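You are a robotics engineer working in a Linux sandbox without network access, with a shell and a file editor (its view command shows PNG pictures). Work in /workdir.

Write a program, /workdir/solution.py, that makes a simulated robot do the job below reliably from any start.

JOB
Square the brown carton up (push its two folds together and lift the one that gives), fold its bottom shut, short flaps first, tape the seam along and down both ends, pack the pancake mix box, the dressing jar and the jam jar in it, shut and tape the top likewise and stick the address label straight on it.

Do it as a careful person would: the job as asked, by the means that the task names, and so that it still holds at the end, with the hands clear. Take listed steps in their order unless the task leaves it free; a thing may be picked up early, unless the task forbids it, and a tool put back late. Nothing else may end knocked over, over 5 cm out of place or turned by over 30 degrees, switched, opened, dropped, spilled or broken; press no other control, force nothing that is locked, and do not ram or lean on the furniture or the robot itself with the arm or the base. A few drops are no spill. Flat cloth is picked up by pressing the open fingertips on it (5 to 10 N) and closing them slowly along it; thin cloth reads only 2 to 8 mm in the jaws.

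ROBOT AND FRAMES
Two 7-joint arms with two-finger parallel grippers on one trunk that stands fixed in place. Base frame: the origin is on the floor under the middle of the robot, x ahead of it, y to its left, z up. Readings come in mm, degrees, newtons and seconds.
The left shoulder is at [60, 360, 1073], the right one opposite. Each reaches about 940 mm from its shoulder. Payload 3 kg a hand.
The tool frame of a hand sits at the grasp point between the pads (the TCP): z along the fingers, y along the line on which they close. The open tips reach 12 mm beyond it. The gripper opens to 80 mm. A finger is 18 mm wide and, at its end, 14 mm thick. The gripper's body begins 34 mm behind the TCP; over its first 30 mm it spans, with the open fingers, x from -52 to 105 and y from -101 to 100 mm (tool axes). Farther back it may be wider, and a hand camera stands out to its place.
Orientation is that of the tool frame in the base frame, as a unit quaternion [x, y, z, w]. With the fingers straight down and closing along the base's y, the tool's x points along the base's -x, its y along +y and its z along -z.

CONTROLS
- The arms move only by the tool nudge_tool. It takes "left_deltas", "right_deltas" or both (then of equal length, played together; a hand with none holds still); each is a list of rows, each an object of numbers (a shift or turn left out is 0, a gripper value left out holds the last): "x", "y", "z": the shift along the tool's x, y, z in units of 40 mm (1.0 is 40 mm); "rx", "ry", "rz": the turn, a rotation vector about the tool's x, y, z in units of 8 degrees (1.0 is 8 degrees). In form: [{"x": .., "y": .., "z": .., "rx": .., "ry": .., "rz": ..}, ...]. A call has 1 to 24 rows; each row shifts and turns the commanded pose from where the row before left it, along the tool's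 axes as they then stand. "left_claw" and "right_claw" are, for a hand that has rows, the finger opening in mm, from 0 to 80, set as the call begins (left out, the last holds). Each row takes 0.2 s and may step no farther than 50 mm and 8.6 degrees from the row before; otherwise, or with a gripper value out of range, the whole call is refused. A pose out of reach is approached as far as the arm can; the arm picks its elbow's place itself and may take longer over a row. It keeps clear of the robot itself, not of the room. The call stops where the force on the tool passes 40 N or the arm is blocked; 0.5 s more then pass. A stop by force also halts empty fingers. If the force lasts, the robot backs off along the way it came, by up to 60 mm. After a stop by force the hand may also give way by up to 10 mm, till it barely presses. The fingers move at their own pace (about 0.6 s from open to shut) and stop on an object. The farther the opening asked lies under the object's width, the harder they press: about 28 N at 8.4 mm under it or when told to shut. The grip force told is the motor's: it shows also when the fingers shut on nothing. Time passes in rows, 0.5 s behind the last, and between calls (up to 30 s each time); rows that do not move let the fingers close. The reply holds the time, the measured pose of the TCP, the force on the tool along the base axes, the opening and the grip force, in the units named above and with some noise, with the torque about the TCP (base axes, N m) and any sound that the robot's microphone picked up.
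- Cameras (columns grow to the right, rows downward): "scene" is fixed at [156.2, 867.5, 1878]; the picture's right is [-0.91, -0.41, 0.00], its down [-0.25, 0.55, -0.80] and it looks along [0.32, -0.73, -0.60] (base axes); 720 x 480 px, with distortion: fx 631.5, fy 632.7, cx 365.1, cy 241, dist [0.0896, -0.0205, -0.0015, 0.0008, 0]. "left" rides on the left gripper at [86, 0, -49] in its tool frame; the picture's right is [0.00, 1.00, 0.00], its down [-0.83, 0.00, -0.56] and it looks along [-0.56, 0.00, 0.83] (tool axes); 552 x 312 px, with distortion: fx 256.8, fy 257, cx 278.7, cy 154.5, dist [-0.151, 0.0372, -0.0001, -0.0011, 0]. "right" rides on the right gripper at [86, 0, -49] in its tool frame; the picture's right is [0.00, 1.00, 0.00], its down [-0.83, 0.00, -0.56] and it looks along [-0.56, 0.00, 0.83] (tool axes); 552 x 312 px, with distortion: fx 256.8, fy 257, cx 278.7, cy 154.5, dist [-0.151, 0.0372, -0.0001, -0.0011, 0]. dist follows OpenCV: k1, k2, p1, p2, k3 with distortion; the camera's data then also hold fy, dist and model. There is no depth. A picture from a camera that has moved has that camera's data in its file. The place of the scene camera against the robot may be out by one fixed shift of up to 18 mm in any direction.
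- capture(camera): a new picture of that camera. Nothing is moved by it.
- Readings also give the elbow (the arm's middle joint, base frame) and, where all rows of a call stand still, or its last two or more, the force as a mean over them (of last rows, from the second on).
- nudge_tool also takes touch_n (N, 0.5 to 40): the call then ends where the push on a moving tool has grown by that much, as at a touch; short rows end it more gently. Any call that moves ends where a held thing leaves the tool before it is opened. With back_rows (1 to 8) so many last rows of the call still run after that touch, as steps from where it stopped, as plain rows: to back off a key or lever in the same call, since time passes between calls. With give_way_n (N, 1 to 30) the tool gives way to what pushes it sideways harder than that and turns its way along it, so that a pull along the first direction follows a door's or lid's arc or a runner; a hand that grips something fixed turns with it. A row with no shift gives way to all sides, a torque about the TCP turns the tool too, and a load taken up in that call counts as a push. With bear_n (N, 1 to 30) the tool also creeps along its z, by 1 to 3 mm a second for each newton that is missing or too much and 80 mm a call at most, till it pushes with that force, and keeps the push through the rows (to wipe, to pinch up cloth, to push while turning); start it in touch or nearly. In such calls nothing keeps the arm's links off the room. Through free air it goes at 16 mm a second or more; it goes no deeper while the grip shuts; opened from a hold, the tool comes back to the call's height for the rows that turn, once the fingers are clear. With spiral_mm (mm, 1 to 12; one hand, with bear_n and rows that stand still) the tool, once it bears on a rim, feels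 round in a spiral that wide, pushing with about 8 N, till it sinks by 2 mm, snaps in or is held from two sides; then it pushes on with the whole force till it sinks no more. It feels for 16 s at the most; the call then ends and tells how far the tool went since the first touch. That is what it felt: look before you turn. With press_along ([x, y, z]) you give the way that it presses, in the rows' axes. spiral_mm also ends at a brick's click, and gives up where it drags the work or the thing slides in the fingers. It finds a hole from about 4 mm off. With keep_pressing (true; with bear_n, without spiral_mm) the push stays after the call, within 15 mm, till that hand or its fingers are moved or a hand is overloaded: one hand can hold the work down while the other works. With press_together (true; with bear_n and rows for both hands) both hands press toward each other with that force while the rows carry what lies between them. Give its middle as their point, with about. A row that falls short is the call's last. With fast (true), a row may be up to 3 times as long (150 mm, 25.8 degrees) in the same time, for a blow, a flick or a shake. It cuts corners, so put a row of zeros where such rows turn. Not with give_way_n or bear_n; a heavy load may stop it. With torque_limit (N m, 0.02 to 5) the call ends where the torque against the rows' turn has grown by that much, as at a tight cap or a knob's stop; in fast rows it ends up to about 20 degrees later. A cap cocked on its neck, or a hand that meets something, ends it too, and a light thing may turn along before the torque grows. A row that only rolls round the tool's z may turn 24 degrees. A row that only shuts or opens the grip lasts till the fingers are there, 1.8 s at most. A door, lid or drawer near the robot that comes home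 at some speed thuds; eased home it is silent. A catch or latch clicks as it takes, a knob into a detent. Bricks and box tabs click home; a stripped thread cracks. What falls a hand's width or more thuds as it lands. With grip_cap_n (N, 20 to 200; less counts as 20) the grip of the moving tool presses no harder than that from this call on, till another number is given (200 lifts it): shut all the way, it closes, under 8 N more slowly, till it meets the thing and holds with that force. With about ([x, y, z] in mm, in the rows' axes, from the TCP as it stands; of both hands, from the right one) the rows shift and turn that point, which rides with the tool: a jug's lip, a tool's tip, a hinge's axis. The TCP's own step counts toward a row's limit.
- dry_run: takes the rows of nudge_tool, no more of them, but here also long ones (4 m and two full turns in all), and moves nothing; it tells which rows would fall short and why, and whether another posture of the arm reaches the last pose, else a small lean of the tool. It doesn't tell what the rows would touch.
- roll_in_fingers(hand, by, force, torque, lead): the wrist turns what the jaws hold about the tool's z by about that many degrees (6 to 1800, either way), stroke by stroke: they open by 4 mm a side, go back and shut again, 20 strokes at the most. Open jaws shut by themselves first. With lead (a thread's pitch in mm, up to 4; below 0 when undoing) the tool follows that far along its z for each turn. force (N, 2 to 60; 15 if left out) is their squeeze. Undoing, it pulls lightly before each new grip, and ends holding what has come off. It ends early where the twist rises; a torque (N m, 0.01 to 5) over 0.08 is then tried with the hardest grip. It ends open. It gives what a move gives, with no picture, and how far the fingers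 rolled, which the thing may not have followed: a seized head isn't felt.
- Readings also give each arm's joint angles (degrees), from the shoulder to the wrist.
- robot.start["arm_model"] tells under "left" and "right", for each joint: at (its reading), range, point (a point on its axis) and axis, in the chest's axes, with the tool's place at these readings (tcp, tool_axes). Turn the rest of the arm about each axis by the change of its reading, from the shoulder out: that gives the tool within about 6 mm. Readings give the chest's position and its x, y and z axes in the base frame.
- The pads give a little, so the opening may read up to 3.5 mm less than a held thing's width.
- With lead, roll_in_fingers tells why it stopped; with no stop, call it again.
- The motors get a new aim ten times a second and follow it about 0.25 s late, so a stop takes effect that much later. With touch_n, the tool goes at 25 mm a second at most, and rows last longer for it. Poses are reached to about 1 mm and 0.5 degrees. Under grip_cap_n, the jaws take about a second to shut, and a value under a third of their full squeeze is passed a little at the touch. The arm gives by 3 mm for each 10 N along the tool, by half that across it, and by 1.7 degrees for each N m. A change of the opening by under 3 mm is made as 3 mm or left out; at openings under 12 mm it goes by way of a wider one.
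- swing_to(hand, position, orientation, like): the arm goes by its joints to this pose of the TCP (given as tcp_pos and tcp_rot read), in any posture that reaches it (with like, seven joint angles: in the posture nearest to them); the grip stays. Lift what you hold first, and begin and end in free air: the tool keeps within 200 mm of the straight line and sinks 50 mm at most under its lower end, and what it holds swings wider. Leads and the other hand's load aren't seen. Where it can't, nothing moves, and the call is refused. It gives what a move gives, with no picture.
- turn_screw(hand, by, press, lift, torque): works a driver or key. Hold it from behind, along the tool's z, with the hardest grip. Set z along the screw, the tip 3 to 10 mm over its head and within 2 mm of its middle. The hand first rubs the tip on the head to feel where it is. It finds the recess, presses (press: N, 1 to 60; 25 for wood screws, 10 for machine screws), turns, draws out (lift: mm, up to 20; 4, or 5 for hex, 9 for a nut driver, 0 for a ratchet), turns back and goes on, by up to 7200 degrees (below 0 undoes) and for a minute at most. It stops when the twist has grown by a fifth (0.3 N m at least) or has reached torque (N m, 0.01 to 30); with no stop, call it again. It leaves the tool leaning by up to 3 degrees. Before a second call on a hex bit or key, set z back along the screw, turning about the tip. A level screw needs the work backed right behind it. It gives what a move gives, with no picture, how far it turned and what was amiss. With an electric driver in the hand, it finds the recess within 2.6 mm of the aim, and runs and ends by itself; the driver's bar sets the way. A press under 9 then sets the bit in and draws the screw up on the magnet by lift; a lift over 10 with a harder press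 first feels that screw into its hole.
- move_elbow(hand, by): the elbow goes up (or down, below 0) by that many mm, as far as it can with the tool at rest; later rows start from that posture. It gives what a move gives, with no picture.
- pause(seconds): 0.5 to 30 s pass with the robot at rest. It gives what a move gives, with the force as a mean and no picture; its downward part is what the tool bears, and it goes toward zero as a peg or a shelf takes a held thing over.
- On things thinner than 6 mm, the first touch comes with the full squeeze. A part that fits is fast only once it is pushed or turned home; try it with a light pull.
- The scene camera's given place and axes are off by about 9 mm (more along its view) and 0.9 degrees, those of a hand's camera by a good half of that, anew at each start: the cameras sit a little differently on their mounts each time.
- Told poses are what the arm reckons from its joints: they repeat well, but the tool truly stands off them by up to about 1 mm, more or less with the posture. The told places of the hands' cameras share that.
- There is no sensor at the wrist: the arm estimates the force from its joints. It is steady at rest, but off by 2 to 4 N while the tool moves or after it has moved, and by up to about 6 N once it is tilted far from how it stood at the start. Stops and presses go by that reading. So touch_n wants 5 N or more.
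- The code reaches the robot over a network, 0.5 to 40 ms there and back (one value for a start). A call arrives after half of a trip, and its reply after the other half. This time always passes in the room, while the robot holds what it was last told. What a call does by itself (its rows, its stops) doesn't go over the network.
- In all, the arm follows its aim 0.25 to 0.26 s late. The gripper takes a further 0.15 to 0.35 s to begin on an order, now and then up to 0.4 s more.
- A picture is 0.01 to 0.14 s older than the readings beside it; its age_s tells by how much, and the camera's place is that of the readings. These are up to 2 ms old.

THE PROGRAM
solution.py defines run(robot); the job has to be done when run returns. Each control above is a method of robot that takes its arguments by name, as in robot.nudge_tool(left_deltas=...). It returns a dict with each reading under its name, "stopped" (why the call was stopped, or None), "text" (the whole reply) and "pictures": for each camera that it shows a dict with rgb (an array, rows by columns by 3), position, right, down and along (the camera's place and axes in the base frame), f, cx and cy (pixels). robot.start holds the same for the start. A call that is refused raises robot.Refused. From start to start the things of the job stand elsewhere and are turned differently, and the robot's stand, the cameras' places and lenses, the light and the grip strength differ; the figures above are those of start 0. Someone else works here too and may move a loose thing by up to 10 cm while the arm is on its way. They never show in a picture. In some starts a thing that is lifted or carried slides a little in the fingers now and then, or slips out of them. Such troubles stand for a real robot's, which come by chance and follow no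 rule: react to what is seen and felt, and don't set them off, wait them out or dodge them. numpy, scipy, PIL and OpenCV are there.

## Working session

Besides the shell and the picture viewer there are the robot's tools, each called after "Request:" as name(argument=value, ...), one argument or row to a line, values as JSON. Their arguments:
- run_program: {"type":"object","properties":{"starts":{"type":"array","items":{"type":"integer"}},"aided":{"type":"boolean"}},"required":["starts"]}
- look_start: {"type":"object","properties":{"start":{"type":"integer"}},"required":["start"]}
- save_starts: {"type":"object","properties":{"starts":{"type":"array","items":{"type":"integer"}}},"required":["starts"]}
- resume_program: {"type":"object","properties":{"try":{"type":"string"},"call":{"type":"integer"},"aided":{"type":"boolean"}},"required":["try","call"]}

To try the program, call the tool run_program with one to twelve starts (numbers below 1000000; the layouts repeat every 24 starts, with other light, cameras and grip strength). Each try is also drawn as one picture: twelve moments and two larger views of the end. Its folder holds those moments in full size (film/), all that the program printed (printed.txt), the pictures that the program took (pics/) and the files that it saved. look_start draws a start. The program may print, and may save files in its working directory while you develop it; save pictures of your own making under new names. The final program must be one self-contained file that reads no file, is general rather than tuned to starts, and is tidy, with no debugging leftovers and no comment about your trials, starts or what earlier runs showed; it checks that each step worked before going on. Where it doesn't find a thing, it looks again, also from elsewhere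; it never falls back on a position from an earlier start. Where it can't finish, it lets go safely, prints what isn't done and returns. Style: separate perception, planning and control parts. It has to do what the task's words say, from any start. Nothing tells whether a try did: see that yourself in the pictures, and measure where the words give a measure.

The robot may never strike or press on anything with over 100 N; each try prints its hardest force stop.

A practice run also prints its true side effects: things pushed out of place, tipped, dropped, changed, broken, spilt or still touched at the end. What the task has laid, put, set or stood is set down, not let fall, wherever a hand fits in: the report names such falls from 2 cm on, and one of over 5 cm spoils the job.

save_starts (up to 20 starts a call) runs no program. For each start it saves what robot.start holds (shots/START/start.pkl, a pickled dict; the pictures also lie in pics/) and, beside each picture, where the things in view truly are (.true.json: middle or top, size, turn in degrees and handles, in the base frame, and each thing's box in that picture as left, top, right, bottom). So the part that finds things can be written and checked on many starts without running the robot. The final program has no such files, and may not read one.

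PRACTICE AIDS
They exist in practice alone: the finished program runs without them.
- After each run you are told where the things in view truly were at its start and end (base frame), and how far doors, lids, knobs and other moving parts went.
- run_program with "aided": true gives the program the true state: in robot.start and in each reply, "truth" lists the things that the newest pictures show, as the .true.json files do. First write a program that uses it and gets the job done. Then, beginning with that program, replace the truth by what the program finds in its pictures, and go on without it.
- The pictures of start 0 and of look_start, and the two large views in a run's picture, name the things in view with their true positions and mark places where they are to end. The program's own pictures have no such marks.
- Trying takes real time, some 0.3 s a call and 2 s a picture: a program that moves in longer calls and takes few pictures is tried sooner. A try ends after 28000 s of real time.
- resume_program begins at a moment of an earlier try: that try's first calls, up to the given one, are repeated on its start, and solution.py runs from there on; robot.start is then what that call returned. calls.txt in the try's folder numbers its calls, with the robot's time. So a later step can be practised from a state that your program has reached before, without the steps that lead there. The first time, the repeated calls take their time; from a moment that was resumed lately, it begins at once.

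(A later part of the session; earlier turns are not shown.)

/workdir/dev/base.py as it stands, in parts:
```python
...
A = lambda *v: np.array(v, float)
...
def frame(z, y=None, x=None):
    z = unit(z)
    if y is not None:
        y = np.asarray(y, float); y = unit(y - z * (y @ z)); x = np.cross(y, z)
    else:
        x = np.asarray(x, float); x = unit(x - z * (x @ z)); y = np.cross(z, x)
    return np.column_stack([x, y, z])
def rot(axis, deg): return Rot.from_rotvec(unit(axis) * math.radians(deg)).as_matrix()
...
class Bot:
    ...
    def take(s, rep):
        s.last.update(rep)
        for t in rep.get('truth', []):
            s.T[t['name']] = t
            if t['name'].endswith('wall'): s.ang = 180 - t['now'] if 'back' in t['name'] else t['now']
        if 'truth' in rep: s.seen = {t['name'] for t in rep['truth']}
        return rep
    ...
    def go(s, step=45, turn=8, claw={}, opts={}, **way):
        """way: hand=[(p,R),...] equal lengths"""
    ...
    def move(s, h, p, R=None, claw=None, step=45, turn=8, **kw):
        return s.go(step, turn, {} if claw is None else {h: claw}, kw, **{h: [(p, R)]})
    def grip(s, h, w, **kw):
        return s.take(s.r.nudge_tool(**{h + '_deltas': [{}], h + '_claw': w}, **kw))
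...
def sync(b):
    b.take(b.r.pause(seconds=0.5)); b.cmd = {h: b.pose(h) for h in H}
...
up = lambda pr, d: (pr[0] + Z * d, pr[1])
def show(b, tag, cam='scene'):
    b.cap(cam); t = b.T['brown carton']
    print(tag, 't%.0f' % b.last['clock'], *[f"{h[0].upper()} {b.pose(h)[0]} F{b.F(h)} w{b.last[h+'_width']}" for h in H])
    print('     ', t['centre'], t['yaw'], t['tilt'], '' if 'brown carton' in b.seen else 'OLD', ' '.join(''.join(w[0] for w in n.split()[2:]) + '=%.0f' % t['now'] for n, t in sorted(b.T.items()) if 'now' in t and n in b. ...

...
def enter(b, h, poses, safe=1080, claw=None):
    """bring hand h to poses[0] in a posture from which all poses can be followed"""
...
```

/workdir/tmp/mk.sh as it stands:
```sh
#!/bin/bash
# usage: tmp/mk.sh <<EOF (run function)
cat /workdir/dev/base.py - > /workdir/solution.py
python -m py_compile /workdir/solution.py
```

```bash
cd /workdir
tmp/mk.sh <<'EOF'
def run(robot):
    b = Bot(robot); sync(b)
    p0, R0 = b.cmd['left']; hl = A(660, -222, 918); hr = A(660, -372, 917.5)
    p1 = A(725, -373.8, 982); R1 = frame([0, 0, -1], x=[1, 0, 0])
    def pose(a, r=0):
        Q = rot([1, 0, 0], -a)
        return hl + Q @ (p0 - hl + Z * r), Q @ R0
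    def poser(a, r=0):
        Q = rot([1, 0, 0], a)
        return hr + Q @ (p1 - hr + Z * r), Q @ R1
    enter(b, 'right', [poser(0, 50), poser(0), poser(30), poser(70)], claw=30)
    b.move('right', *poser(0), step=8); b.grip('right', 0); show(b, 'grip'); print(b.last['left_wrist_torque'], b.last['right_wrist_torque'])
    cur = 0
    for a in [5, 10, 15, 20, 30, 45, 60]:
        xs = np.linspace(cur, a, 4)[1:]
        b.go(step=8, turn=4, left=[pose(x) for x in xs], right=[poser(x) for x in xs]); b.take(robot.pause(seconds=0.6)); show(b, 'bend %d' % a); print(b.last['left_wrist_torque'], b.last['right_wrist_torque']); cur = a
    for a in [55, 50, 45, 40, 35, 30]:
        xs = np.linspace(cur, a, 3)[1:]
        b.go(step=8, turn=4, left=[pose(x) for x in xs], right=[poser(x) for x in xs]); b.take(robot.pause(seconds=0.6)); print('back', a, b.last['left_wrist_torque'], b.last['right_wrist_torque']); cur = a
    b.go(claw=dict(left=50, right=50), left=[pose(cur)], right=[poser(cur)]); b.take(robot.pause(seconds=1)); show(b, 'open'); print(b.last['left_wrist_torque'], b.last['right_wrist_torque'], b.last['left_joint angles'], b.last['left_elbow'])
EOF
cat > tmp/p.sh <<'EOF'
#!/bin/bash
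d=$(ls -d /workdir/runs/* | tail -1); echo $d; grep -v '^ *$' $d/printed.txt | cut -c1-${2:-200} | head -${1:-20}; tail -1 $d/calls.txt
EOF
chmod +x tmp/p.sh
```

```text
(no output)
```

Request:
resume_program(
  try="024_start11",
  call=94,
  aided=true,
)

```text
start 11: the program ran to its end; ended at 156 s after 43 calls; force stops 0; side effects: none; picture: runs/026_start11/film.png
truly, at the start (base frame, mm): brown carton middle [707.0, -255.0, 742.0], turned -90.0 degrees; pancake mix box middle [578.0, 11.0, 761.0], turned 94.0 degrees; brown carton inside top [662.0, -255.0, 818.0], turned -90.0 degrees; dressing jar middle [779.0, -50.0, 772.0], turned 37.0 degrees; jam jar middle [723.0, 80.0, 772.0], turned -146.0 degrees; address label middle [687.0, -615.0, 815.0], turned -90.0 degrees; brown carton back bottom flap middle [618.0, -405.0, 751.0], turned to 0.0 degrees (shut 90.0, open 0.0); brown carton right bottom flap middle [622.0, -435.0, 744.0], turned to -0.0 degrees (shut 90.0, open 0.0); brown carton front bottom flap middle [618.0, -255.0, 742.0], turned to 0.0 degrees (shut 90.0, open 0.0); brown carton left bottom flap middle [622.0, -225.0, 748.0], turned to 0.0 degrees (shut 90.0, open 0.0); brown carton back wall middle [707.0, -405.0, 751.0], turned to 178.0 degrees (shut 90.0, open 0.0); brown carton right wall middle [707.0, -435.0, 744.0], turned to 2.0 degrees (shut 90.0, open 0.0); brown carton left wall middle [707.0, -225.0, 748.0], turned to 2.0 degrees (shut 90.0, open 0.0)
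truly, at the end (base frame, mm): brown carton middle [652.0, -373.0, 866.0], turned 0.0 degrees; pancake mix box middle [578.0, 11.0, 761.0], turned 94.0 degrees; brown carton inside top [652.0, -297.0, 911.0], turned 0.0 degrees; dressing jar middle [779.0, -50.0, 772.0], turned 37.0 degrees; jam jar middle [723.0, 80.0, 772.0], turned -146.0 degrees; address label middle [687.0, -615.0, 815.0], turned -90.0 degrees; brown carton back bottom flap middle [659.0, -201.0, 950.0], turned to -29.6 degrees (shut 90.0, open 0.0); brown carton front bottom flap middle [652.0, -392.0, 950.0], turned to -29.6 degrees (shut 90.0, open 0.0); brown carton back wall middle [659.0, -220.0, 866.0], turned to 92.7 degrees (shut 90.0, open 0.0); brown carton right bottom flap middle [763.0, -297.0, 951.0], turned to -0.0 degrees (shut 90.0, open 0.0); brown carton left bottom flap middle [549.0, -296.0, 951.0], turned to 0.0 degrees (shut 90.0, open 0.0); brown carton right wall middle [763.0, -297.0, 866.0], turned to 87.3 degrees (shut 90.0, open 0.0); brown carton left wall middle [549.0, -296.0, 866.0], turned to 87.3 degrees (shut 90.0, open 0.0); brown carton back top flap middle [659.0, -220.0, 778.0], turned to 0.6 degrees (shut 90.0, open 0.0); brown carton front top flap middle [652.0, -373.0, 778.0], turned to 0.4 degrees (shut 90.0, open 0.0); brown carton right top flap middle [763.0, -297.0, 782.0], turned to -0.0 degrees (shut 90.0, open 0.0)
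truly, parts that move: brown carton back bottom flap turns from 90 (shut) to 0 (open) degrees: 0 at the start, -59.3 to 0 on the way, -29.6 at the end; brown carton right bottom flap turns from 90 (shut) to 0 (open) degrees: -0 at the start, -0 to -0 on the way, -0 at the end; brown carton front bottom flap turns from 90 (shut) to 0 (open) degrees: 0 at the start, -59.2 to 0.4 on the way, -29.6 at the end; brown carton left bottom flap turns from 90 (shut) to 0 (open) degrees: 0 at the start, 0 to 0 on the way, 0 at the end; brown carton back wall turns from 90 (shut) to 0 (open) degrees: 178 at the start, 91.8 to 178 on the way, 92.7 at the end; brown carton right wall turns from 90 (shut) to 0 (open) degrees: 2 at the start, 2 to 88.2 on the way, 87.3 at the end; brown carton left wall turns from 90 (shut) to 0 (open) degrees: 2 at the start, 2 to 88.2 on the way, 87.3 at the end; brown carton back top flap turns from 90 (shut) to 0 (open) degrees: 0 at the start, 0 to 0.6 on the way, 0.6 at the end
  plan right (array([ -42.,   29.,   51.,   89.,  -24.,   74., -167.]), 17)
  swung [-41.3, 28.7, 50.3, 88.9, -22.7, 73.1, -168.1]
grip t123 L [ 659.7 -220.5  982.8] F[-0.5 -1.2 -1.7] w3.0 R [ 725. -374.  983.] F[-0.1 -0.1  0.7] w3.0
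      [653.0, -373.0, 867.0] 0.0 90  bw=93 lw=87 rw=87
[0.19, -0.12, 0.05] [0.01, -0.01, 0.05]
bend 5 t125 L [ 660.4 -215.   982.7] F[-1.2 -3.9 -3.3] w3.0 R [ 725.  -379.5  982.7] F[0.5 1.7 2.9] w3.0
      [653.0, -373.0, 867.0] 0.0 90  bbf=-5 bw=93 fbf=-4 lw=87 rw=87
[0.28, -0.37, 0.02] [-0.1, -0.01, -0.03]
bend 10 t127 L [ 659.7 -209.8  981.2] F[-1.1 -4.4 -2.4] w3.0 R [ 725.3 -384.5  981.7] F[1.9 3.5 2.6] w3.0
      [653.0, -373.0, 867.0] 0.0 90  bbf=-9 bw=92 fbf=-9 lw=88 rw=88
[0.48, -0.41, -0.08] [-0.32, 0.09, 0.09]
bend 15 t130 L [ 660.1 -203.8  979.9] F[-1.8 -5.4 -1.6] w3.0 R [ 725.2 -389.7  980.5] F[1.8 4.5 2.4] w3.0
      [653.0, -373.0, 867.0] 0.0 90  bbf=-14 bw=92 fbf=-14 lw=88 rw=88
[0.57, -0.12, -0.14] [-0.32, 0.31, -0.07]
bend 20 t132 L [ 659.5 -198.6  977.8] F[-2.  -4.8 -1.8] w3.0 R [ 724.4 -395.6  978.5] F[0.3 2.5 2.2] w3.0
      [652.0, -373.0, 867.0] 0.0 90  bbf=-19 bw=92 fbf=-19 lw=88 rw=88
[0.36, -0.12, -0.12] [-0.08, 0.19, -0.06]
bend 30 t134 L [ 660.3 -188.9  973.1] F[-0.6 -5.1 -0.2] w3.0 R [ 725.3 -405.9  973.8] F[0.2 3.8 3.1] w3.0
      [653.0, -373.0, 866.0] -1.0 90  bbf=-29 bw=92 fbf=-29 lw=88 rw=88
[0.48, -0.11, -0.04] [-0.3, 0.09, -0.03]
bend 45 t137 L [ 660.5 -175.4  963. ] F[ 0.5 -4.5 -1.3] w3.0 R [ 724.9 -419.8  963.3] F[-0.7  2.1  5.9] w3.0
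      [653.0, -373.0, 866.0] 0.0 90  bbf=-44 bw=92 fbf=-45 lw=88 rw=88
[0.15, -0.39, 0.19] [-0.36, -0.17, -0.09]
bend 60 t140 L [ 660.7 -164.9  949.9] F[-0.7 -0.7  1.8] w3.0 R [ 724.5 -429.7  950.1] F[-0.9  0.5  7.1] w3.0
      [652.0, -373.0, 866.0] 0.0 90  bbf=-59 bw=92 fbf=-59 lw=88 rw=88
[0.06, -0.33, -0.04] [-0.43, 0.02, 0.15]
back 55 [-0.07, -0.41, 0.11] [-0.2, 0.04, -0.2]
back 50 [-0.21, -0.22, -0.29] [-0.35, -0.18, -0.1]
back 45 [0.06, -0.24, -0.14] [-0.31, -0.05, 0.01]
back 40 [-0.1, -0.08, 0.11] [-0.29, 0.05, -0.11]
back 35 [-0.07, -0.21, 0.07] [-0.28, -0.01, -0.06]
back 30 [-0.14, -0.15, -0.06] [-0.18, 0.06, 0.05]
open t156 L [ 660.4 -188.6  973.2] F[-1.2 -0.1 -3.3] w49.6 R [ 724.8 -406.2  973.3] F[1.8 1.9 0.4] w49.4
      [652.0, -373.0, 866.0] 0.0 90  bbf=-30 btf=1 bw=93 fbf=-30 lw=87 rw=87
[-0.08, -0.24, 0.02] [-0.2, 0.03, 0.01] [18.5, 44.7, 28.2, 86.4, -29.5, 18.5, -115.8] [307.9, 236.0, 1246.1]
```

```bash
cd /workdir
tail -1 runs/026_start11/calls.txt
cat > tmp/fl.py <<'EOF'
a0 = math.radians(-22); R0 = rot(Z, 90) @ rot([0, 1, 0], 90) @ frame([math.cos(a0), math.sin(a0), 0], y=[0, 0, -1]); p0 = A(659.7, -220.5, 983)
hl = A(660, -222, 918); hr = A(660, -372, 917.5)
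p1 = A(725, -373.8, 982); R1 = frame([0, 0, -1], x=[1, 0, 0])
def pose(a, r=0):
    Q = rot([1, 0, 0], -a)
    return hl + Q @ (p0 - hl + Z * r), Q @ R0
def poser(a, r=0):
    Q = rot([1, 0, 0], a)
    return hr + Q @ (p1 - hr + Z * r), Q @ R1
def tipon(hinge, inw, a, r, R, half=14):
    """vertical closed tip on the outer face of a flap folded by a"""
    f = math.radians(a); n = -inw * math.cos(f) + Z * math.sin(f); d = inw * math.sin(f) + Z * math.cos(f)
    if a <= 90: return hinge + d * r + n * 3.5 - inw * half + Z * 12, R
    return hinge + d * (r - 2 * half) + n * 3.5 + inw * half + Z * 12, R
EOF
(cat tmp/fl.py; cat <<'EOF'
def run(robot):
    b = Bot(robot); sync(b)
    b.go(claw=dict(left=0, right=0), left=[pose(30)] * 2, right=[poser(30)] * 2); b.take(robot.pause(seconds=1))
    b.go(step=8, turn=4, left=[pose(x) for x in (40, 50, 60, 70)], right=[poser(x) for x in (40, 50, 60, 70)]); show(b, 'spread')
    b.grip('right', 60); b.move('right', *poser(55)); b.move('right', *poser(55, 60)); show(b, 'free')
    R = frame([0, 0, -1], x=[0, -1, 0])
    for hinge, inw in [(A(761, -282, 913.5), A(-1, 0, 0)), (A(551, -282, 913.5), A(1, 0, 0))]:
        first = tipon(hinge, inw, -8, 68, R)
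        b.move('right', up(b.cmd['right'], 1040 - b.cmd['right'][0][2])[0], claw=0)
        enter(b, 'right', [up(first, 50), first, tipon(hinge, inw, 130, 70, R)], claw=0)
        b.move('right', *first, step=10)
        cur = -8
        for a in [10, 40, 70, 90, 110, 130, 110, 90, 70, 50]:
            b.go(step=6, right=[tipon(hinge, inw, x, 68, R) for x in np.linspace(cur, a, 5)[1:]]); cur = a; show(b, 'fold %d' % a)
EOF
) | tmp/mk.sh
```

```text
137 155.7 s capture
```

Request:
resume_program(
  try="026_start11",
  call=137,
  aided=true,
)

```text
start 11: the program ran to its end; ended at 210 s after 55 calls; force stops 7, the hardest at 48 N; side effects: food carton back bottom is still touched; picture: runs/027_start11/film.png
truly, at the start (base frame, mm): brown carton middle [707.0, -255.0, 742.0], turned -90.0 degrees; pancake mix box middle [578.0, 11.0, 761.0], turned 94.0 degrees; brown carton inside top [662.0, -255.0, 818.0], turned -90.0 degrees; dressing jar middle [779.0, -50.0, 772.0], turned 37.0 degrees; jam jar middle [723.0, 80.0, 772.0], turned -146.0 degrees; address label middle [687.0, -615.0, 815.0], turned -90.0 degrees; brown carton back bottom flap middle [618.0, -405.0, 751.0], turned to 0.0 degrees (shut 90.0, open 0.0); brown carton right bottom flap middle [622.0, -435.0, 744.0], turned to -0.0 degrees (shut 90.0, open 0.0); brown carton front bottom flap middle [618.0, -255.0, 742.0], turned to 0.0 degrees (shut 90.0, open 0.0); brown carton left bottom flap middle [622.0, -225.0, 748.0], turned to 0.0 degrees (shut 90.0, open 0.0); brown carton back wall middle [707.0, -405.0, 751.0], turned to 178.0 degrees (shut 90.0, open 0.0); brown carton right wall middle [707.0, -435.0, 744.0], turned to 2.0 degrees (shut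 90.0, open 0.0); brown carton left wall middle [707.0, -225.0, 748.0], turned to 2.0 degrees (shut 90.0, open 0.0)
truly, at the end (base frame, mm): brown carton middle [593.0, -367.0, 882.0], turned -12.0 degrees; pancake mix box middle [578.0, 11.0, 761.0], turned 94.0 degrees; brown carton inside top [610.0, -289.0, 919.0], turned -12.0 degrees; dressing jar middle [779.0, -50.0, 772.0], turned 37.0 degrees; jam jar middle [723.0, 80.0, 772.0], turned -146.0 degrees; address label middle [687.0, -615.0, 815.0], turned -90.0 degrees; brown carton back bottom flap middle [651.0, -183.0, 932.0], turned to -64.0 degrees (shut 90.0, open 0.0); brown carton left bottom flap middle [537.0, -273.0, 954.0], turned to 36.1 degrees (shut 90.0, open 0.0); brown carton front bottom flap middle [595.0, -364.0, 970.0], turned to -6.8 degrees (shut 90.0, open 0.0); brown carton back wall middle [641.0, -222.0, 868.0], turned to 96.8 degrees (shut 90.0, open 0.0); brown carton left wall middle [513.0, -272.0, 877.0], turned to 83.2 degrees (shut 90.0, open 0.0); brown carton right bottom flap middle [724.0, -310.0, 957.0], turned to 1.9 degrees (shut 90.0, open 0.0); brown carton right wall middle [721.0, -317.0, 872.0], turned to 83.2 degrees (shut 90.0, open 0.0); brown carton left top flap middle [510.0, -279.0, 792.0], turned to 1.2 degrees (shut 90.0, open 0.0); brown carton front top flap middle [589.0, -374.0, 793.0], turned to 1.0 degrees (shut 90.0, open 0.0); brown carton right top flap middle [719.0, -324.0, 788.0], turned to -1.4 degrees (shut 90.0, open 0.0)
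truly, parts that move: brown carton back bottom flap turns from 90 (shut) to 0 (open) degrees: 0 at the start, -70.1 to 0 on the way, -64 at the end; brown carton right bottom flap turns from 90 (shut) to 0 (open) degrees: -0 at the start, -0 to 10 on the way, 1.9 at the end; brown carton front bottom flap turns from 90 (shut) to 0 (open) degrees: 0 at the start, -69.6 to 5.8 on the way, -6.8 at the end; brown carton left bottom flap turns from 90 (shut) to 0 (open) degrees: 0 at the start, 0 to 66.3 on the way, 36.1 at the end; brown carton back wall turns from 90 (shut) to 0 (open) degrees: 178 at the start, 90.2 to 178 on the way, 96.8 at the end; brown carton right wall turns from 90 (shut) to 0 (open) degrees: 2 at the start, 2 to 89.8 on the way, 83.2 at the end; brown carton left wall turns from 90 (shut) to 0 (open) degrees: 2 at the start, 2 to 89.8 on the way, 83.2 at the end; brown carton back top flap turns from 90 (shut) to 0 (open) degrees: 0 at the start, -2 to 0.7 on the way, -2 at the end
F[ 0.2  5.7 -3.5] w4.6 R [ 547.7 -282.5 1000.5] F[-0.2 -6.5 18.6] w0.2
      [577.0, -360.0, 898.0] -8.0 105  bbf=-51 bw=112 fbf=-33 ftf=1 lbf=32 ltf=1 lw=68 rbf=2 rtf=-2 rw=68
fold 40 t197 L [ 662.1 -157.6  940.6] F[ 1.7  7.5 -3. ] w5.8 R [ 579.9 -283.   982.6] F[ 0.6 -7.7 10.9] w0.0
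      [586.0, -363.0, 910.0] -13.0 109  bbf=-46 bw=102 fbf=-33 ftf=1 lbf=59 ltf=2 lw=78 rbf=2 rtf=-2 rw=78
fold 70 t199 L [ 658.3 -160.4  937.7] F[-2.4  3.8 -3.1] w4.5 R [ 602.5 -282.9  954.3] F[ 3.1 -7.2 10.3] w0.0
      [593.0, -369.0, 887.0] -13.0 100  bbf=-56 bw=97 fbf=-12 ftf=1 lbf=66 ltf=1 lw=83 rbf=2 rtf=-1 rw=83
fold 90 t200 L [ 657.4 -160.3  939.5] F[-3.5  4.4 -4.3] w4.2 R [ 608.5 -283.4  933.5] F[ 5.5 -8.  11.7] w0.0
      [599.0, -366.0, 866.0] -14.0 91  bbf=-65 bw=93 ftf=1 lbf=66 ltf=1 lw=87 rbf=2 rtf=-1 rw=87
  miss right [ 5.8 -2.2 12.7] [-21.8, 14.2, 30.6, 125.7, -15.5, 42.2, -70.8]
fold 110 t202 L [ 657.3 -160.2  939.5] F[-3.8  4.7 -4.3] w4.2 R [ 609.6 -284.2  927.8] F[ 6.5 -7.9 27.1] w0.0
      [599.0, -366.0, 866.0] -14.0 91  bbf=-65 bw=93 ftf=1 lbf=66 ltf=1 lw=87 rbf=2 rtf=-1 rw=87
stopped stopped in row 3 (right hand): the force on the tool passed its limit at 46 N (the readings are from after the stop); the commanded pose is now the measured one
fold 130 t203 L [ 656.7 -161.1  940.7] F[-1.6  1.8 -3.5] w3.8 R [ 610.8 -286.2  929.5] F[ 2.1 -6.3  6.2] w0.0
      [601.0, -367.0, 866.0] -14.0 91  bbf=-66 bw=92 fbf=3 ftf=1 lbf=65 ltf=1 lw=88 rbf=2 rtf=-1 rw=88
stopped stopped in row 6 (right hand): the force on the tool passed its limit at 45 N (the readings are from after the stop); the commanded pose is now the measured one
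fold 110 t205 L [ 655.6 -159.4  940.4] F[-2.1  1.4 -2.6] w3.5 R [ 609.9 -284.8  929.6] F[ 0.2 -4.4  6.6] w0.0
      [602.0, -367.0, 867.0] -14.0 91  bbf=-67 bw=90 fbf=6 ftf=2 lbf=64 ltf=1 lw=90 rbf=2 rtf=-1 rw=90
fold 90 t206 L [ 655.6 -158.6  940.5] F[-2.1  1.6 -4.5] w3.5 R [ 606.8 -282.   931.8] F[ 5.2 -3.5  9.6] w0.0
      [601.0, -365.0, 866.0] -14.0 91  bbf=-67 bw=90 fbf=5 ftf=1 lbf=64 ltf=1 lw=90 rbf=2 rtf=-1 rw=90
fold 70 t208 L [ 657.  -159.   941.4] F[-0.9 -0.1 -2.7] w3.2 R [ 599.2 -280.5  950. ] F[-2.8  0.5  1.1] w0.0
      [594.0, -367.0, 879.0] -12.0 94  bbf=-64 bw=96 fbf=-2 ftf=1 lbf=37 ltf=1 lw=84 rbf=2 rtf=-1 rw=84
fold 50 t210 L [ 657.3 -159.   941.5] F[-0.6 -0.5 -2.4] w3.0 R [ 585.3 -281.2  969.6] F[-1.5  2.4  0.5] w0.0
      [593.0, -367.0, 882.0] -12.0 95  bbf=-64 bw=97 fbf=-7 ftf=1 lbf=36 ltf=1 lw=83 rbf=2 rtf=-1 rw=83
```

```bash
cd /workdir; tmp/p.sh 22
```

```text
/workdir/runs/027_start11
spread t163 L [ 659.  -159.7  939.5] F[-2.6  0.   3.3] w3.0 R [ 725.6 -433.6  938.9] F[-1.7 -3.3  9.5] w3.0
      [652.0, -374.0, 866.0] 0.0 90  bbf=-70 bw=93 fbf=-70 lw=87 rw=87
free t166 L [ 659.3 -160.   939.2] F[-1.3 -0.6  1.9] w3.0 R [ 725.4 -474.2  987.6] F[-0.1  1.1  2.2] w60.2
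      [652.0, -375.0, 869.0] 0.0 91  bbf=-69 bw=93 fbf=-33 ftf=1 lw=87 rw=87
fold 10 t173 L [ 659.3 -160.1  939.2] F[-0.7 -1.9  1.4] w3.0 R [ 766.4 -281.9  992.9] F[0.8 1.2 0.2] w0.0
      [625.0, -372.0, 870.0] 0.0 91  bbf=-69 btf=-2 bw=103 fbf=-33 lw=77 rbf=2 rw=77
fold 40 t176 L [ 658.5 -160.5  939.2] F[-1.6 -0.7  1.2] w3.0 R [ 733.9 -281.7  980.1] F[1.  1.7 2.2] w0.0
      [565.0, -345.0, 869.0] 0.0 91  bbf=-69 bw=128 fbf=-33 ftf=1 lw=52 rbf=7 rw=52
fold 70 t178 L [ 658.1 -160.9  939.3] F[-1.9 -1.  -0.4] w3.0 R [ 712.9 -282.1  954.7] F[ 1.8 -0.3  8. ] w0.0
      [538.0, -318.0, 867.0] 0.0 91  bbf=-70 bw=142 fbf=-33 ftf=1 lw=38 rbf=10 rw=38
stopped stopped in row 4 (right hand): the force on the tool passed its limit at 43 N (the readings are from after the stop); the commanded pose is now the measured one
fold 90 t179 L [ 658.  -161.6  939.3] F[-2.1  0.6  0. ] w3.0 R [ 711.2 -279.9  954.1] F[ 1.2 -0.6 10.7] w9.4
      [532.0, -309.0, 866.0] 0.0 90  bbf=-70 bw=146 fbf=-33 ftf=1 lw=34 rbf=10 rw=34
stopped stopped in row 5 (right hand): the force on the tool passed its limit at 48 N (the readings are from after the stop); the commanded pose is now the measured one
fold 110 t181 L [ 658.3 -162.   939.2] F[-2.1 -0.1  0.2] w3.0 R [ 710.8 -278.8  954. ] F[ 0.1 -0.9  9.1] w0.0
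      [532.0, -310.0, 867.0] 0.0 90  bbf=-70 bw=146 fbf=-33 ftf=1 lw=34 rbf=9 rw=34
stopped stopped in row 5 (right hand): the force on the tool passed its limit at 46 N (the readings are from after the stop); the commanded pose is now the measured one
fold 130 t182 L [ 658.5 -161.7  939.4] F[-2.7  0.6  0. ] w3.0 R [ 712.  -279.1  954. ] F[-0.9 -1.9  7.5] w0.0
      [532.0, -310.0, 867.0] 0.0 90  bbf=-70 bw=146 fbf=-33 ftf=1 lw=34 rbf=8 rw=34
stopped stopped in row 5 (right hand): the force on the tool passed its limit at 45 N (the readings are from after the stop); the commanded pose is now the measured one
fold 110 t184 L [ 658.9 -162.   939.9] F[-3.6  0.9  0.6] w3.0 R [ 713.2 -279.9  954.3] F[-2.  -2.2  1.9] w0.0
      [534.0, -312.0, 868.0] 0.0 91  bbf=-69 bw=145 fbf=-33 lw=35 rbf=7 rtf=-1 rw=35
192 209.9 s capture
```

```bash
cd /workdir
cat >> tmp/fl.py <<'EOF'
def edge(hinge, inw, a, R, press, back=0):
    f = math.radians(a); n = -inw * math.cos(f) + Z * math.sin(f); d = inw * math.sin(f) + Z * math.cos(f)
    return hinge + d * 76 + n * (3.5 if a > 0 else 1.75) + Z * (12 - press) - inw * back, R
EOF
(cat tmp/fl.py; cat <<'EOF'
def run(robot):
    b = Bot(robot); sync(b)
    b.go(left=[pose(30, 60), (A(550, 0, 1100), None)], right=[poser(30, 60), up(poser(30, 60), 30)]); show(b, 'free')
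    R = frame([0, 0, -1], x=[0, -1, 0])
    for hinge, inw in [(A(761, -282, 913), A(-1, 0, 0)), (A(551, -282, 913), A(1, 0, 0))]:
        first = edge(hinge, inw, 0, R, 0, 6)
        b.move('right', up(b.cmd['right'], 1040 - b.cmd['right'][0][2])[0], claw=0)
        enter(b, 'right', [up(first, 30), first], claw=0)
        b.move('right', *up(first, 4), step=10); b.move('right', *up(first, -5), step=2); show(b, 'press')
        cur = 0
        for a in [15, 30, 60, 90]:
            b.go(step=5, right=[edge(hinge, inw, x, R, np.interp(x, [0, 20, 45, 90], [5, 5.5, 3.5, 2.5]), 6) for x in np.linspace(cur, a, 5)[1:]]); cur = a; show(b, 'fold %d' % a)
        b.go(step=8, right=[edge(hinge, inw, x, R, 0, 6) for x in (80, 70, 60, 50, 40)]); show(b, 'rest')
        cur = 45
        for a in [90, 110, 125, 135, 100, 80, 60]:
            b.go(step=5, right=[up(tipon(hinge, inw, x, 50 if x <= 90 else 50 + (x - 90) * 0.5, R), -4 if a > cur else 0) for x in np.linspace(cur, a, 5)[1:]]); cur = a; show(b, 'fold %d' % a)
EOF
) | tmp/mk.sh
```

```text
(no output)
```

Request:
resume_program(
  try="026_start11",
  call=137,
  aided=true,
)

```text
start 11: the program ran to its end; ended at 217 s after 61 calls; force stops 1, the hardest at 46 N; side effects: none; picture: runs/028_start11/film.png
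truly, at the start (base frame, mm): brown carton middle [707.0, -255.0, 742.0], turned -90.0 degrees; pancake mix box middle [578.0, 11.0, 761.0], turned 94.0 degrees; brown carton inside top [662.0, -255.0, 818.0], turned -90.0 degrees; dressing jar middle [779.0, -50.0, 772.0], turned 37.0 degrees; jam jar middle [723.0, 80.0, 772.0], turned -146.0 degrees; address label middle [687.0, -615.0, 815.0], turned -90.0 degrees; brown carton back bottom flap middle [618.0, -405.0, 751.0], turned to 0.0 degrees (shut 90.0, open 0.0); brown carton right bottom flap middle [622.0, -435.0, 744.0], turned to -0.0 degrees (shut 90.0, open 0.0); brown carton front bottom flap middle [618.0, -255.0, 742.0], turned to 0.0 degrees (shut 90.0, open 0.0); brown carton left bottom flap middle [622.0, -225.0, 748.0], turned to 0.0 degrees (shut 90.0, open 0.0); brown carton back wall middle [707.0, -405.0, 751.0], turned to 178.0 degrees (shut 90.0, open 0.0); brown carton right wall middle [707.0, -435.0, 744.0], turned to 2.0 degrees (shut 90.0, open 0.0); brown carton left wall middle [707.0, -225.0, 748.0], turned to 2.0 degrees (shut 90.0, open 0.0)
truly, at the end (base frame, mm): brown carton middle [746.0, -379.0, 866.0], turned -1.0 degrees; pancake mix box middle [578.0, 11.0, 761.0], turned 94.0 degrees; brown carton inside top [748.0, -302.0, 911.0], turned -1.0 degrees; dressing jar middle [779.0, -50.0, 772.0], turned 37.0 degrees; jam jar middle [723.0, 80.0, 772.0], turned -146.0 degrees; address label middle [687.0, -615.0, 815.0], turned -90.0 degrees; brown carton left bottom flap middle [672.0, -302.0, 941.0], turned to 42.4 degrees (shut 90.0, open 0.0); brown carton left wall middle [646.0, -300.0, 866.0], turned to 86.4 degrees (shut 90.0, open 0.0); brown carton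 left top flap middle [646.0, -300.0, 782.0], turned to 0.0 degrees (shut 90.0, open 0.0); brown carton back bottom flap middle [759.0, -207.0, 950.0], turned to -29.3 degrees (shut 90.0, open 0.0); brown carton front bottom flap middle [746.0, -398.0, 950.0], turned to -29.3 degrees (shut 90.0, open 0.0); brown carton back wall middle [759.0, -226.0, 866.0], turned to 93.6 degrees (shut 90.0, open 0.0); brown carton right bottom flap middle [825.0, -302.0, 929.0], turned to 65.0 degrees (shut 90.0, open 0.0); brown carton back top flap middle [759.0, -227.0, 778.0], turned to 1.1 degrees (shut 90.0, open 0.0); brown carton front top flap middle [746.0, -379.0, 778.0], turned to 0.1 degrees (shut 90.0, open 0.0); brown carton right wall middle [860.0, -305.0, 866.0], turned to 86.4 degrees (shut 90.0, open 0.0)
truly, parts that move: brown carton back bottom flap turns from 90 (shut) to 0 (open) degrees: 0 at the start, -29.6 to 0 on the way, -29.3 at the end; brown carton right bottom flap turns from 90 (shut) to 0 (open) degrees: -0 at the start, -0.2 to 124.2 on the way, 65 at the end; brown carton front bottom flap turns from 90 (shut) to 0 (open) degrees: 0 at the start, -29.6 to 0 on the way, -29.3 at the end; brown carton left bottom flap turns from 90 (shut) to 0 (open) degrees: 0 at the start, 0 to 79.3 on the way, 42.4 at the end; brown carton back wall turns from 90 (shut) to 0 (open) degrees: 178 at the start, 91.9 to 178 on the way, 93.6 at the end; brown carton right wall turns from 90 (shut) to 0 (open) degrees: 2 at the start, 2 to 88.1 on the way, 86.4 at the end; brown carton left wall turns from 90 (shut) to 0 (open) degrees: 2 at the start, 2 to 88.1 on the way, 86.4 at the end; brown carton back top flap turns from 90 (shut) to 0 (open) degrees: 0.6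 at the start, -0.8 to 2 on the way, 1.1 at the end
-377.0, 866.0] -1.0 90  bbf=-29 btf=1 bw=93 fbf=-29 ftf=1 lw=87 rbf=66 rw=87
fold 30 t197 L [ 551.1    1.1 1100.1] F[ 0.1 -0.7 -2.7] w49.6 R [ 579.3 -282.4  987.5] F[-1.2  1.   1.1] w0.0
      [694.0, -377.0, 866.0] -1.0 90  bbf=-29 btf=1 bw=93 fbf=-29 ftf=1 lbf=2 lw=87 rbf=65 rw=87
fold 60 t199 L [ 551.2    1.1 1100.1] F[-0.1 -0.8 -1.8] w49.6 R [ 608.2 -282.1  961.8] F[0.6 0.  1.5] w0.0
      [736.0, -377.0, 866.0] -1.0 90  bbf=-29 btf=2 bw=94 fbf=-29 lbf=1 lw=86 rbf=65 rw=86
stopped stopped in row 8 (right hand): the force on the tool passed its limit at 46 N (the readings are from after the stop); the commanded pose is now the measured one
fold 90 t202 L [ 550.9    1.1 1100.2] F[-0.7 -1.4 -2.2] w49.6 R [ 627.2 -282.8  952.9] F[ 1.3 -0.5  6.5] w1.4
      [750.0, -378.0, 867.0] -1.0 90  bbf=-29 btf=2 bw=94 fbf=-29 ftf=-1 lbf=7 lw=86 rbf=65 rw=86
rest t204 L [ 551.3    1.  1100. ] F[-1.3 -1.8 -3. ] w49.6 R [ 591.3 -282.   982.7] F[-1.  -0.6  1.9] w0.0
      [747.0, -377.0, 866.0] -1.0 90  bbf=-29 btf=2 bw=94 fbf=-29 ftf=-1 lbf=8 lw=86 rbf=65 rw=86
fold 90 t208 L [ 551.2    1.1 1100.1] F[-1.4 -2.  -3.3] w49.6 R [ 587.2 -281.9  924.4] F[-1.6 -0.8  5.1] w0.0
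      [715.0, -375.0, 886.0] -1.0 91  bbf=-29 btf=2 bw=94 fbf=-29 ftf=-1 lbf=62 lw=86 rbf=65 rw=86
fold 110 t209 L [ 551.1    1.1 1100.1] F[-1.4 -2.  -3.3] w49.6 R [ 596.6 -281.9  914.4] F[-2.  0.  8.] w0.0
      [720.0, -375.0, 884.0] -1.0 91  bbf=-29 btf=2 bw=94 fbf=-29 ftf=-1 lbf=71 lw=86 rbf=65 rw=86
fold 125 t210 L [ 551.     1.2 1100.2] F[-1.3 -1.8 -3.5] w49.6 R [ 599.8 -281.5  903.7] F[-2.6  1.1 11.1] w0.0
      [723.0, -375.0, 882.0] -1.0 91  bbf=-29 btf=2 bw=94 fbf=-29 lbf=79 lw=86 rbf=65 rw=86
fold 135 t212 L [ 550.3    1.3 1100.4] F[-1.3 -1.8 -3.6] w49.6 R [ 600.5 -281.4  903.4] F[-6.6  1.2 30.2] w0.0
      [724.0, -375.0, 882.0] -1.0 91  bbf=-29 btf=2 bw=94 fbf=-29 ftf=-1 lbf=78 lw=86 rbf=65 rw=86
fold 100 t214 L [ 550.9    1.  1100. ] F[-1.2 -2.  -3.9] w49.6 R [ 591.4 -281.7  922.7] F[-0.8  0.6  2.3] w0.0
      [724.0, -377.0, 881.0] -1.0 91  bbf=-29 btf=1 bw=94 fbf=-29 lbf=64 lw=86 rbf=65 rw=86
fold 80 t216 L [ 550.8    1.  1100. ] F[-0.7 -1.8 -3.7] w49.6 R [ 585.7 -281.7  935.6] F[-0.2  1.   1. ] w0.0
      [728.0, -377.0, 878.0] -1.0 90  bbf=-29 btf=1 bw=94 fbf=-29 lbf=49 lw=86 rbf=65 rw=86
fold 60 t217 L [ 550.9    0.9 1099.9] F[-0.6 -1.9 -3.5] w49.6 R [ 578.4 -282.5  950.9] F[-0.7  0.3  0.9] w0.0
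      [746.0, -379.0, 866.0] -1.0 90  bbf=-29 btf=1 bw=94 fbf=-29 lbf=42 lw=86 rbf=65 rw=86
```

```bash
cd /workdir; tmp/p.sh 34 | sed 's/L \[[^R]*R \[/R [/'
```

```text
/workdir/runs/028_start11
free t159 R [ 725.2 -436.2 1053.5] F[-0.6  0.4  5.1] w49.4
      [652.0, -373.0, 866.0] 0.0 90  bbf=-30 bw=93 fbf=-30 lw=87 rw=87
press t166 R [ 768.8 -281.8 1001.4] F[-1.1  0.4 10.4] w0.0
      [652.0, -373.0, 866.0] 0.0 90  bbf=-30 btf=1 bw=93 fbf=-30 lw=87 rw=87
fold 15 t168 R [ 751.7 -281.6  998.6] F[1.6 0.  9.4] w0.0
      [652.0, -374.0, 866.0] 0.0 90  bbf=-30 bw=93 fbf=-30 ftf=1 lw=87 rbf=13 rw=87
fold 30 t169 R [ 732.3 -281.7  991.9] F[-0.8  0.   8.7] w0.0
      [652.0, -375.0, 866.0] 0.0 90  bbf=-30 bw=93 fbf=-30 ftf=2 lw=87 rbf=28 rw=87
fold 60 t171 R [ 702.5 -281.6  963.4] F[-0.4  0.7  3.8] w0.0
      [653.0, -376.0, 866.0] 0.0 90  bbf=-30 btf=-1 bw=93 fbf=-30 ftf=2 lw=87 rbf=61 rw=87
fold 90 t174 R [ 691.2 -282.   926.3] F[ 1.  -0.3  3.2] w0.0
      [653.0, -376.0, 866.0] 0.0 90  bbf=-30 bw=92 fbf=-30 ftf=2 lw=88 rbf=91 rw=88
rest t176 R [ 720.1 -282.2  984.3] F[-1.1  1.3 -0.1] w0.0
      [654.0, -376.0, 866.0] 0.0 90  bbf=-30 bw=92 fbf=-30 ftf=1 lw=88 rbf=45 rw=88
fold 90 t180 R [ 724.7 -282.   925.5] F[1.6 0.5 4.7] w0.0
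      [679.0, -376.0, 866.0] 0.0 90  bbf=-30 bw=92 fbf=-30 ftf=1 lw=88 rbf=92 rw=88
fold 110 t181 R [ 715.9 -281.7  914.4] F[1.4 0.6 4.8] w0.0
      [669.0, -376.0, 866.0] 0.0 90  bbf=-29 btf=1 bw=93 fbf=-29 ftf=1 lw=87 rbf=104 rw=87
fold 125 t182 R [ 712.5 -281.9  902.4] F[ 0.6 -0.3  4.5] w0.0
      [666.0, -377.0, 866.0] 0.0 90  bbf=-29 btf=1 bw=93 fbf=-29 ftf=1 lw=87 rbf=116 rw=87
fold 135 t184 R [ 712.7 -282.1  892.8] F[-0.1 -1.3  5.5] w0.0
      [666.0, -377.0, 866.0] 0.0 90  bbf=-29 btf=1 bw=93 fbf=-29 ftf=1 lw=87 rbf=124 rw=87
fold 100 t186 R [ 718.9 -282.4  923.9] F[ 0.1 -0.3  1.6] w0.0
      [681.0, -377.0, 866.0] 0.0 90  bbf=-29 btf=1 bw=93 fbf=-29 ftf=1 lw=87 rbf=93 rw=87
fold 80 t187 R [ 725.2 -282.3  937. ] F[-0.1  0.3  2.1] w0.0
      [687.0, -377.0, 866.0] 0.0 90  bbf=-29 btf=1 bw=93 fbf=-29 ftf=1 lw=87 rbf=83 rw=87
fold 60 t189 R [ 733.  -282.2  952.3] F[0.4 2.1 1.2] w0.0
      [687.0, -377.0, 866.0] -1.0 90  bbf=-29 btf=1 bw=93 fbf=-29 ftf=1 lw=87 rbf=71 rw=87
press t194 R [ 542.7 -282.7  995.6] F[1.1 1.  1.1] w0.0
      [687.0, -377.0, 866.0] -1.0 90  bbf=-29 btf=1 bw=93 fbf=-29 ftf=1 lw=87 rbf=66 rw=87
fold 15 t196 R [ 560.9 -282.8  993.1] F[1.  0.9 1. ] w0.0
      [687.0, -377.0, 866.0] -1.0 90  bbf=-29 btf=1 bw=93 fbf=-29 ftf=1 lw=87 rbf=66 rw=87
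fold 30 t197 R [ 579.3 -282.4  987.5] F[-1.2  1.   1.1] w0.0
      [694.0, -377.0, 866.0] -1.0 90  bbf=-29 btf=1 bw=93 fbf=-29 ftf=1 lbf=2 lw=87 rbf=65 rw=87
198 217.0 s capture
```

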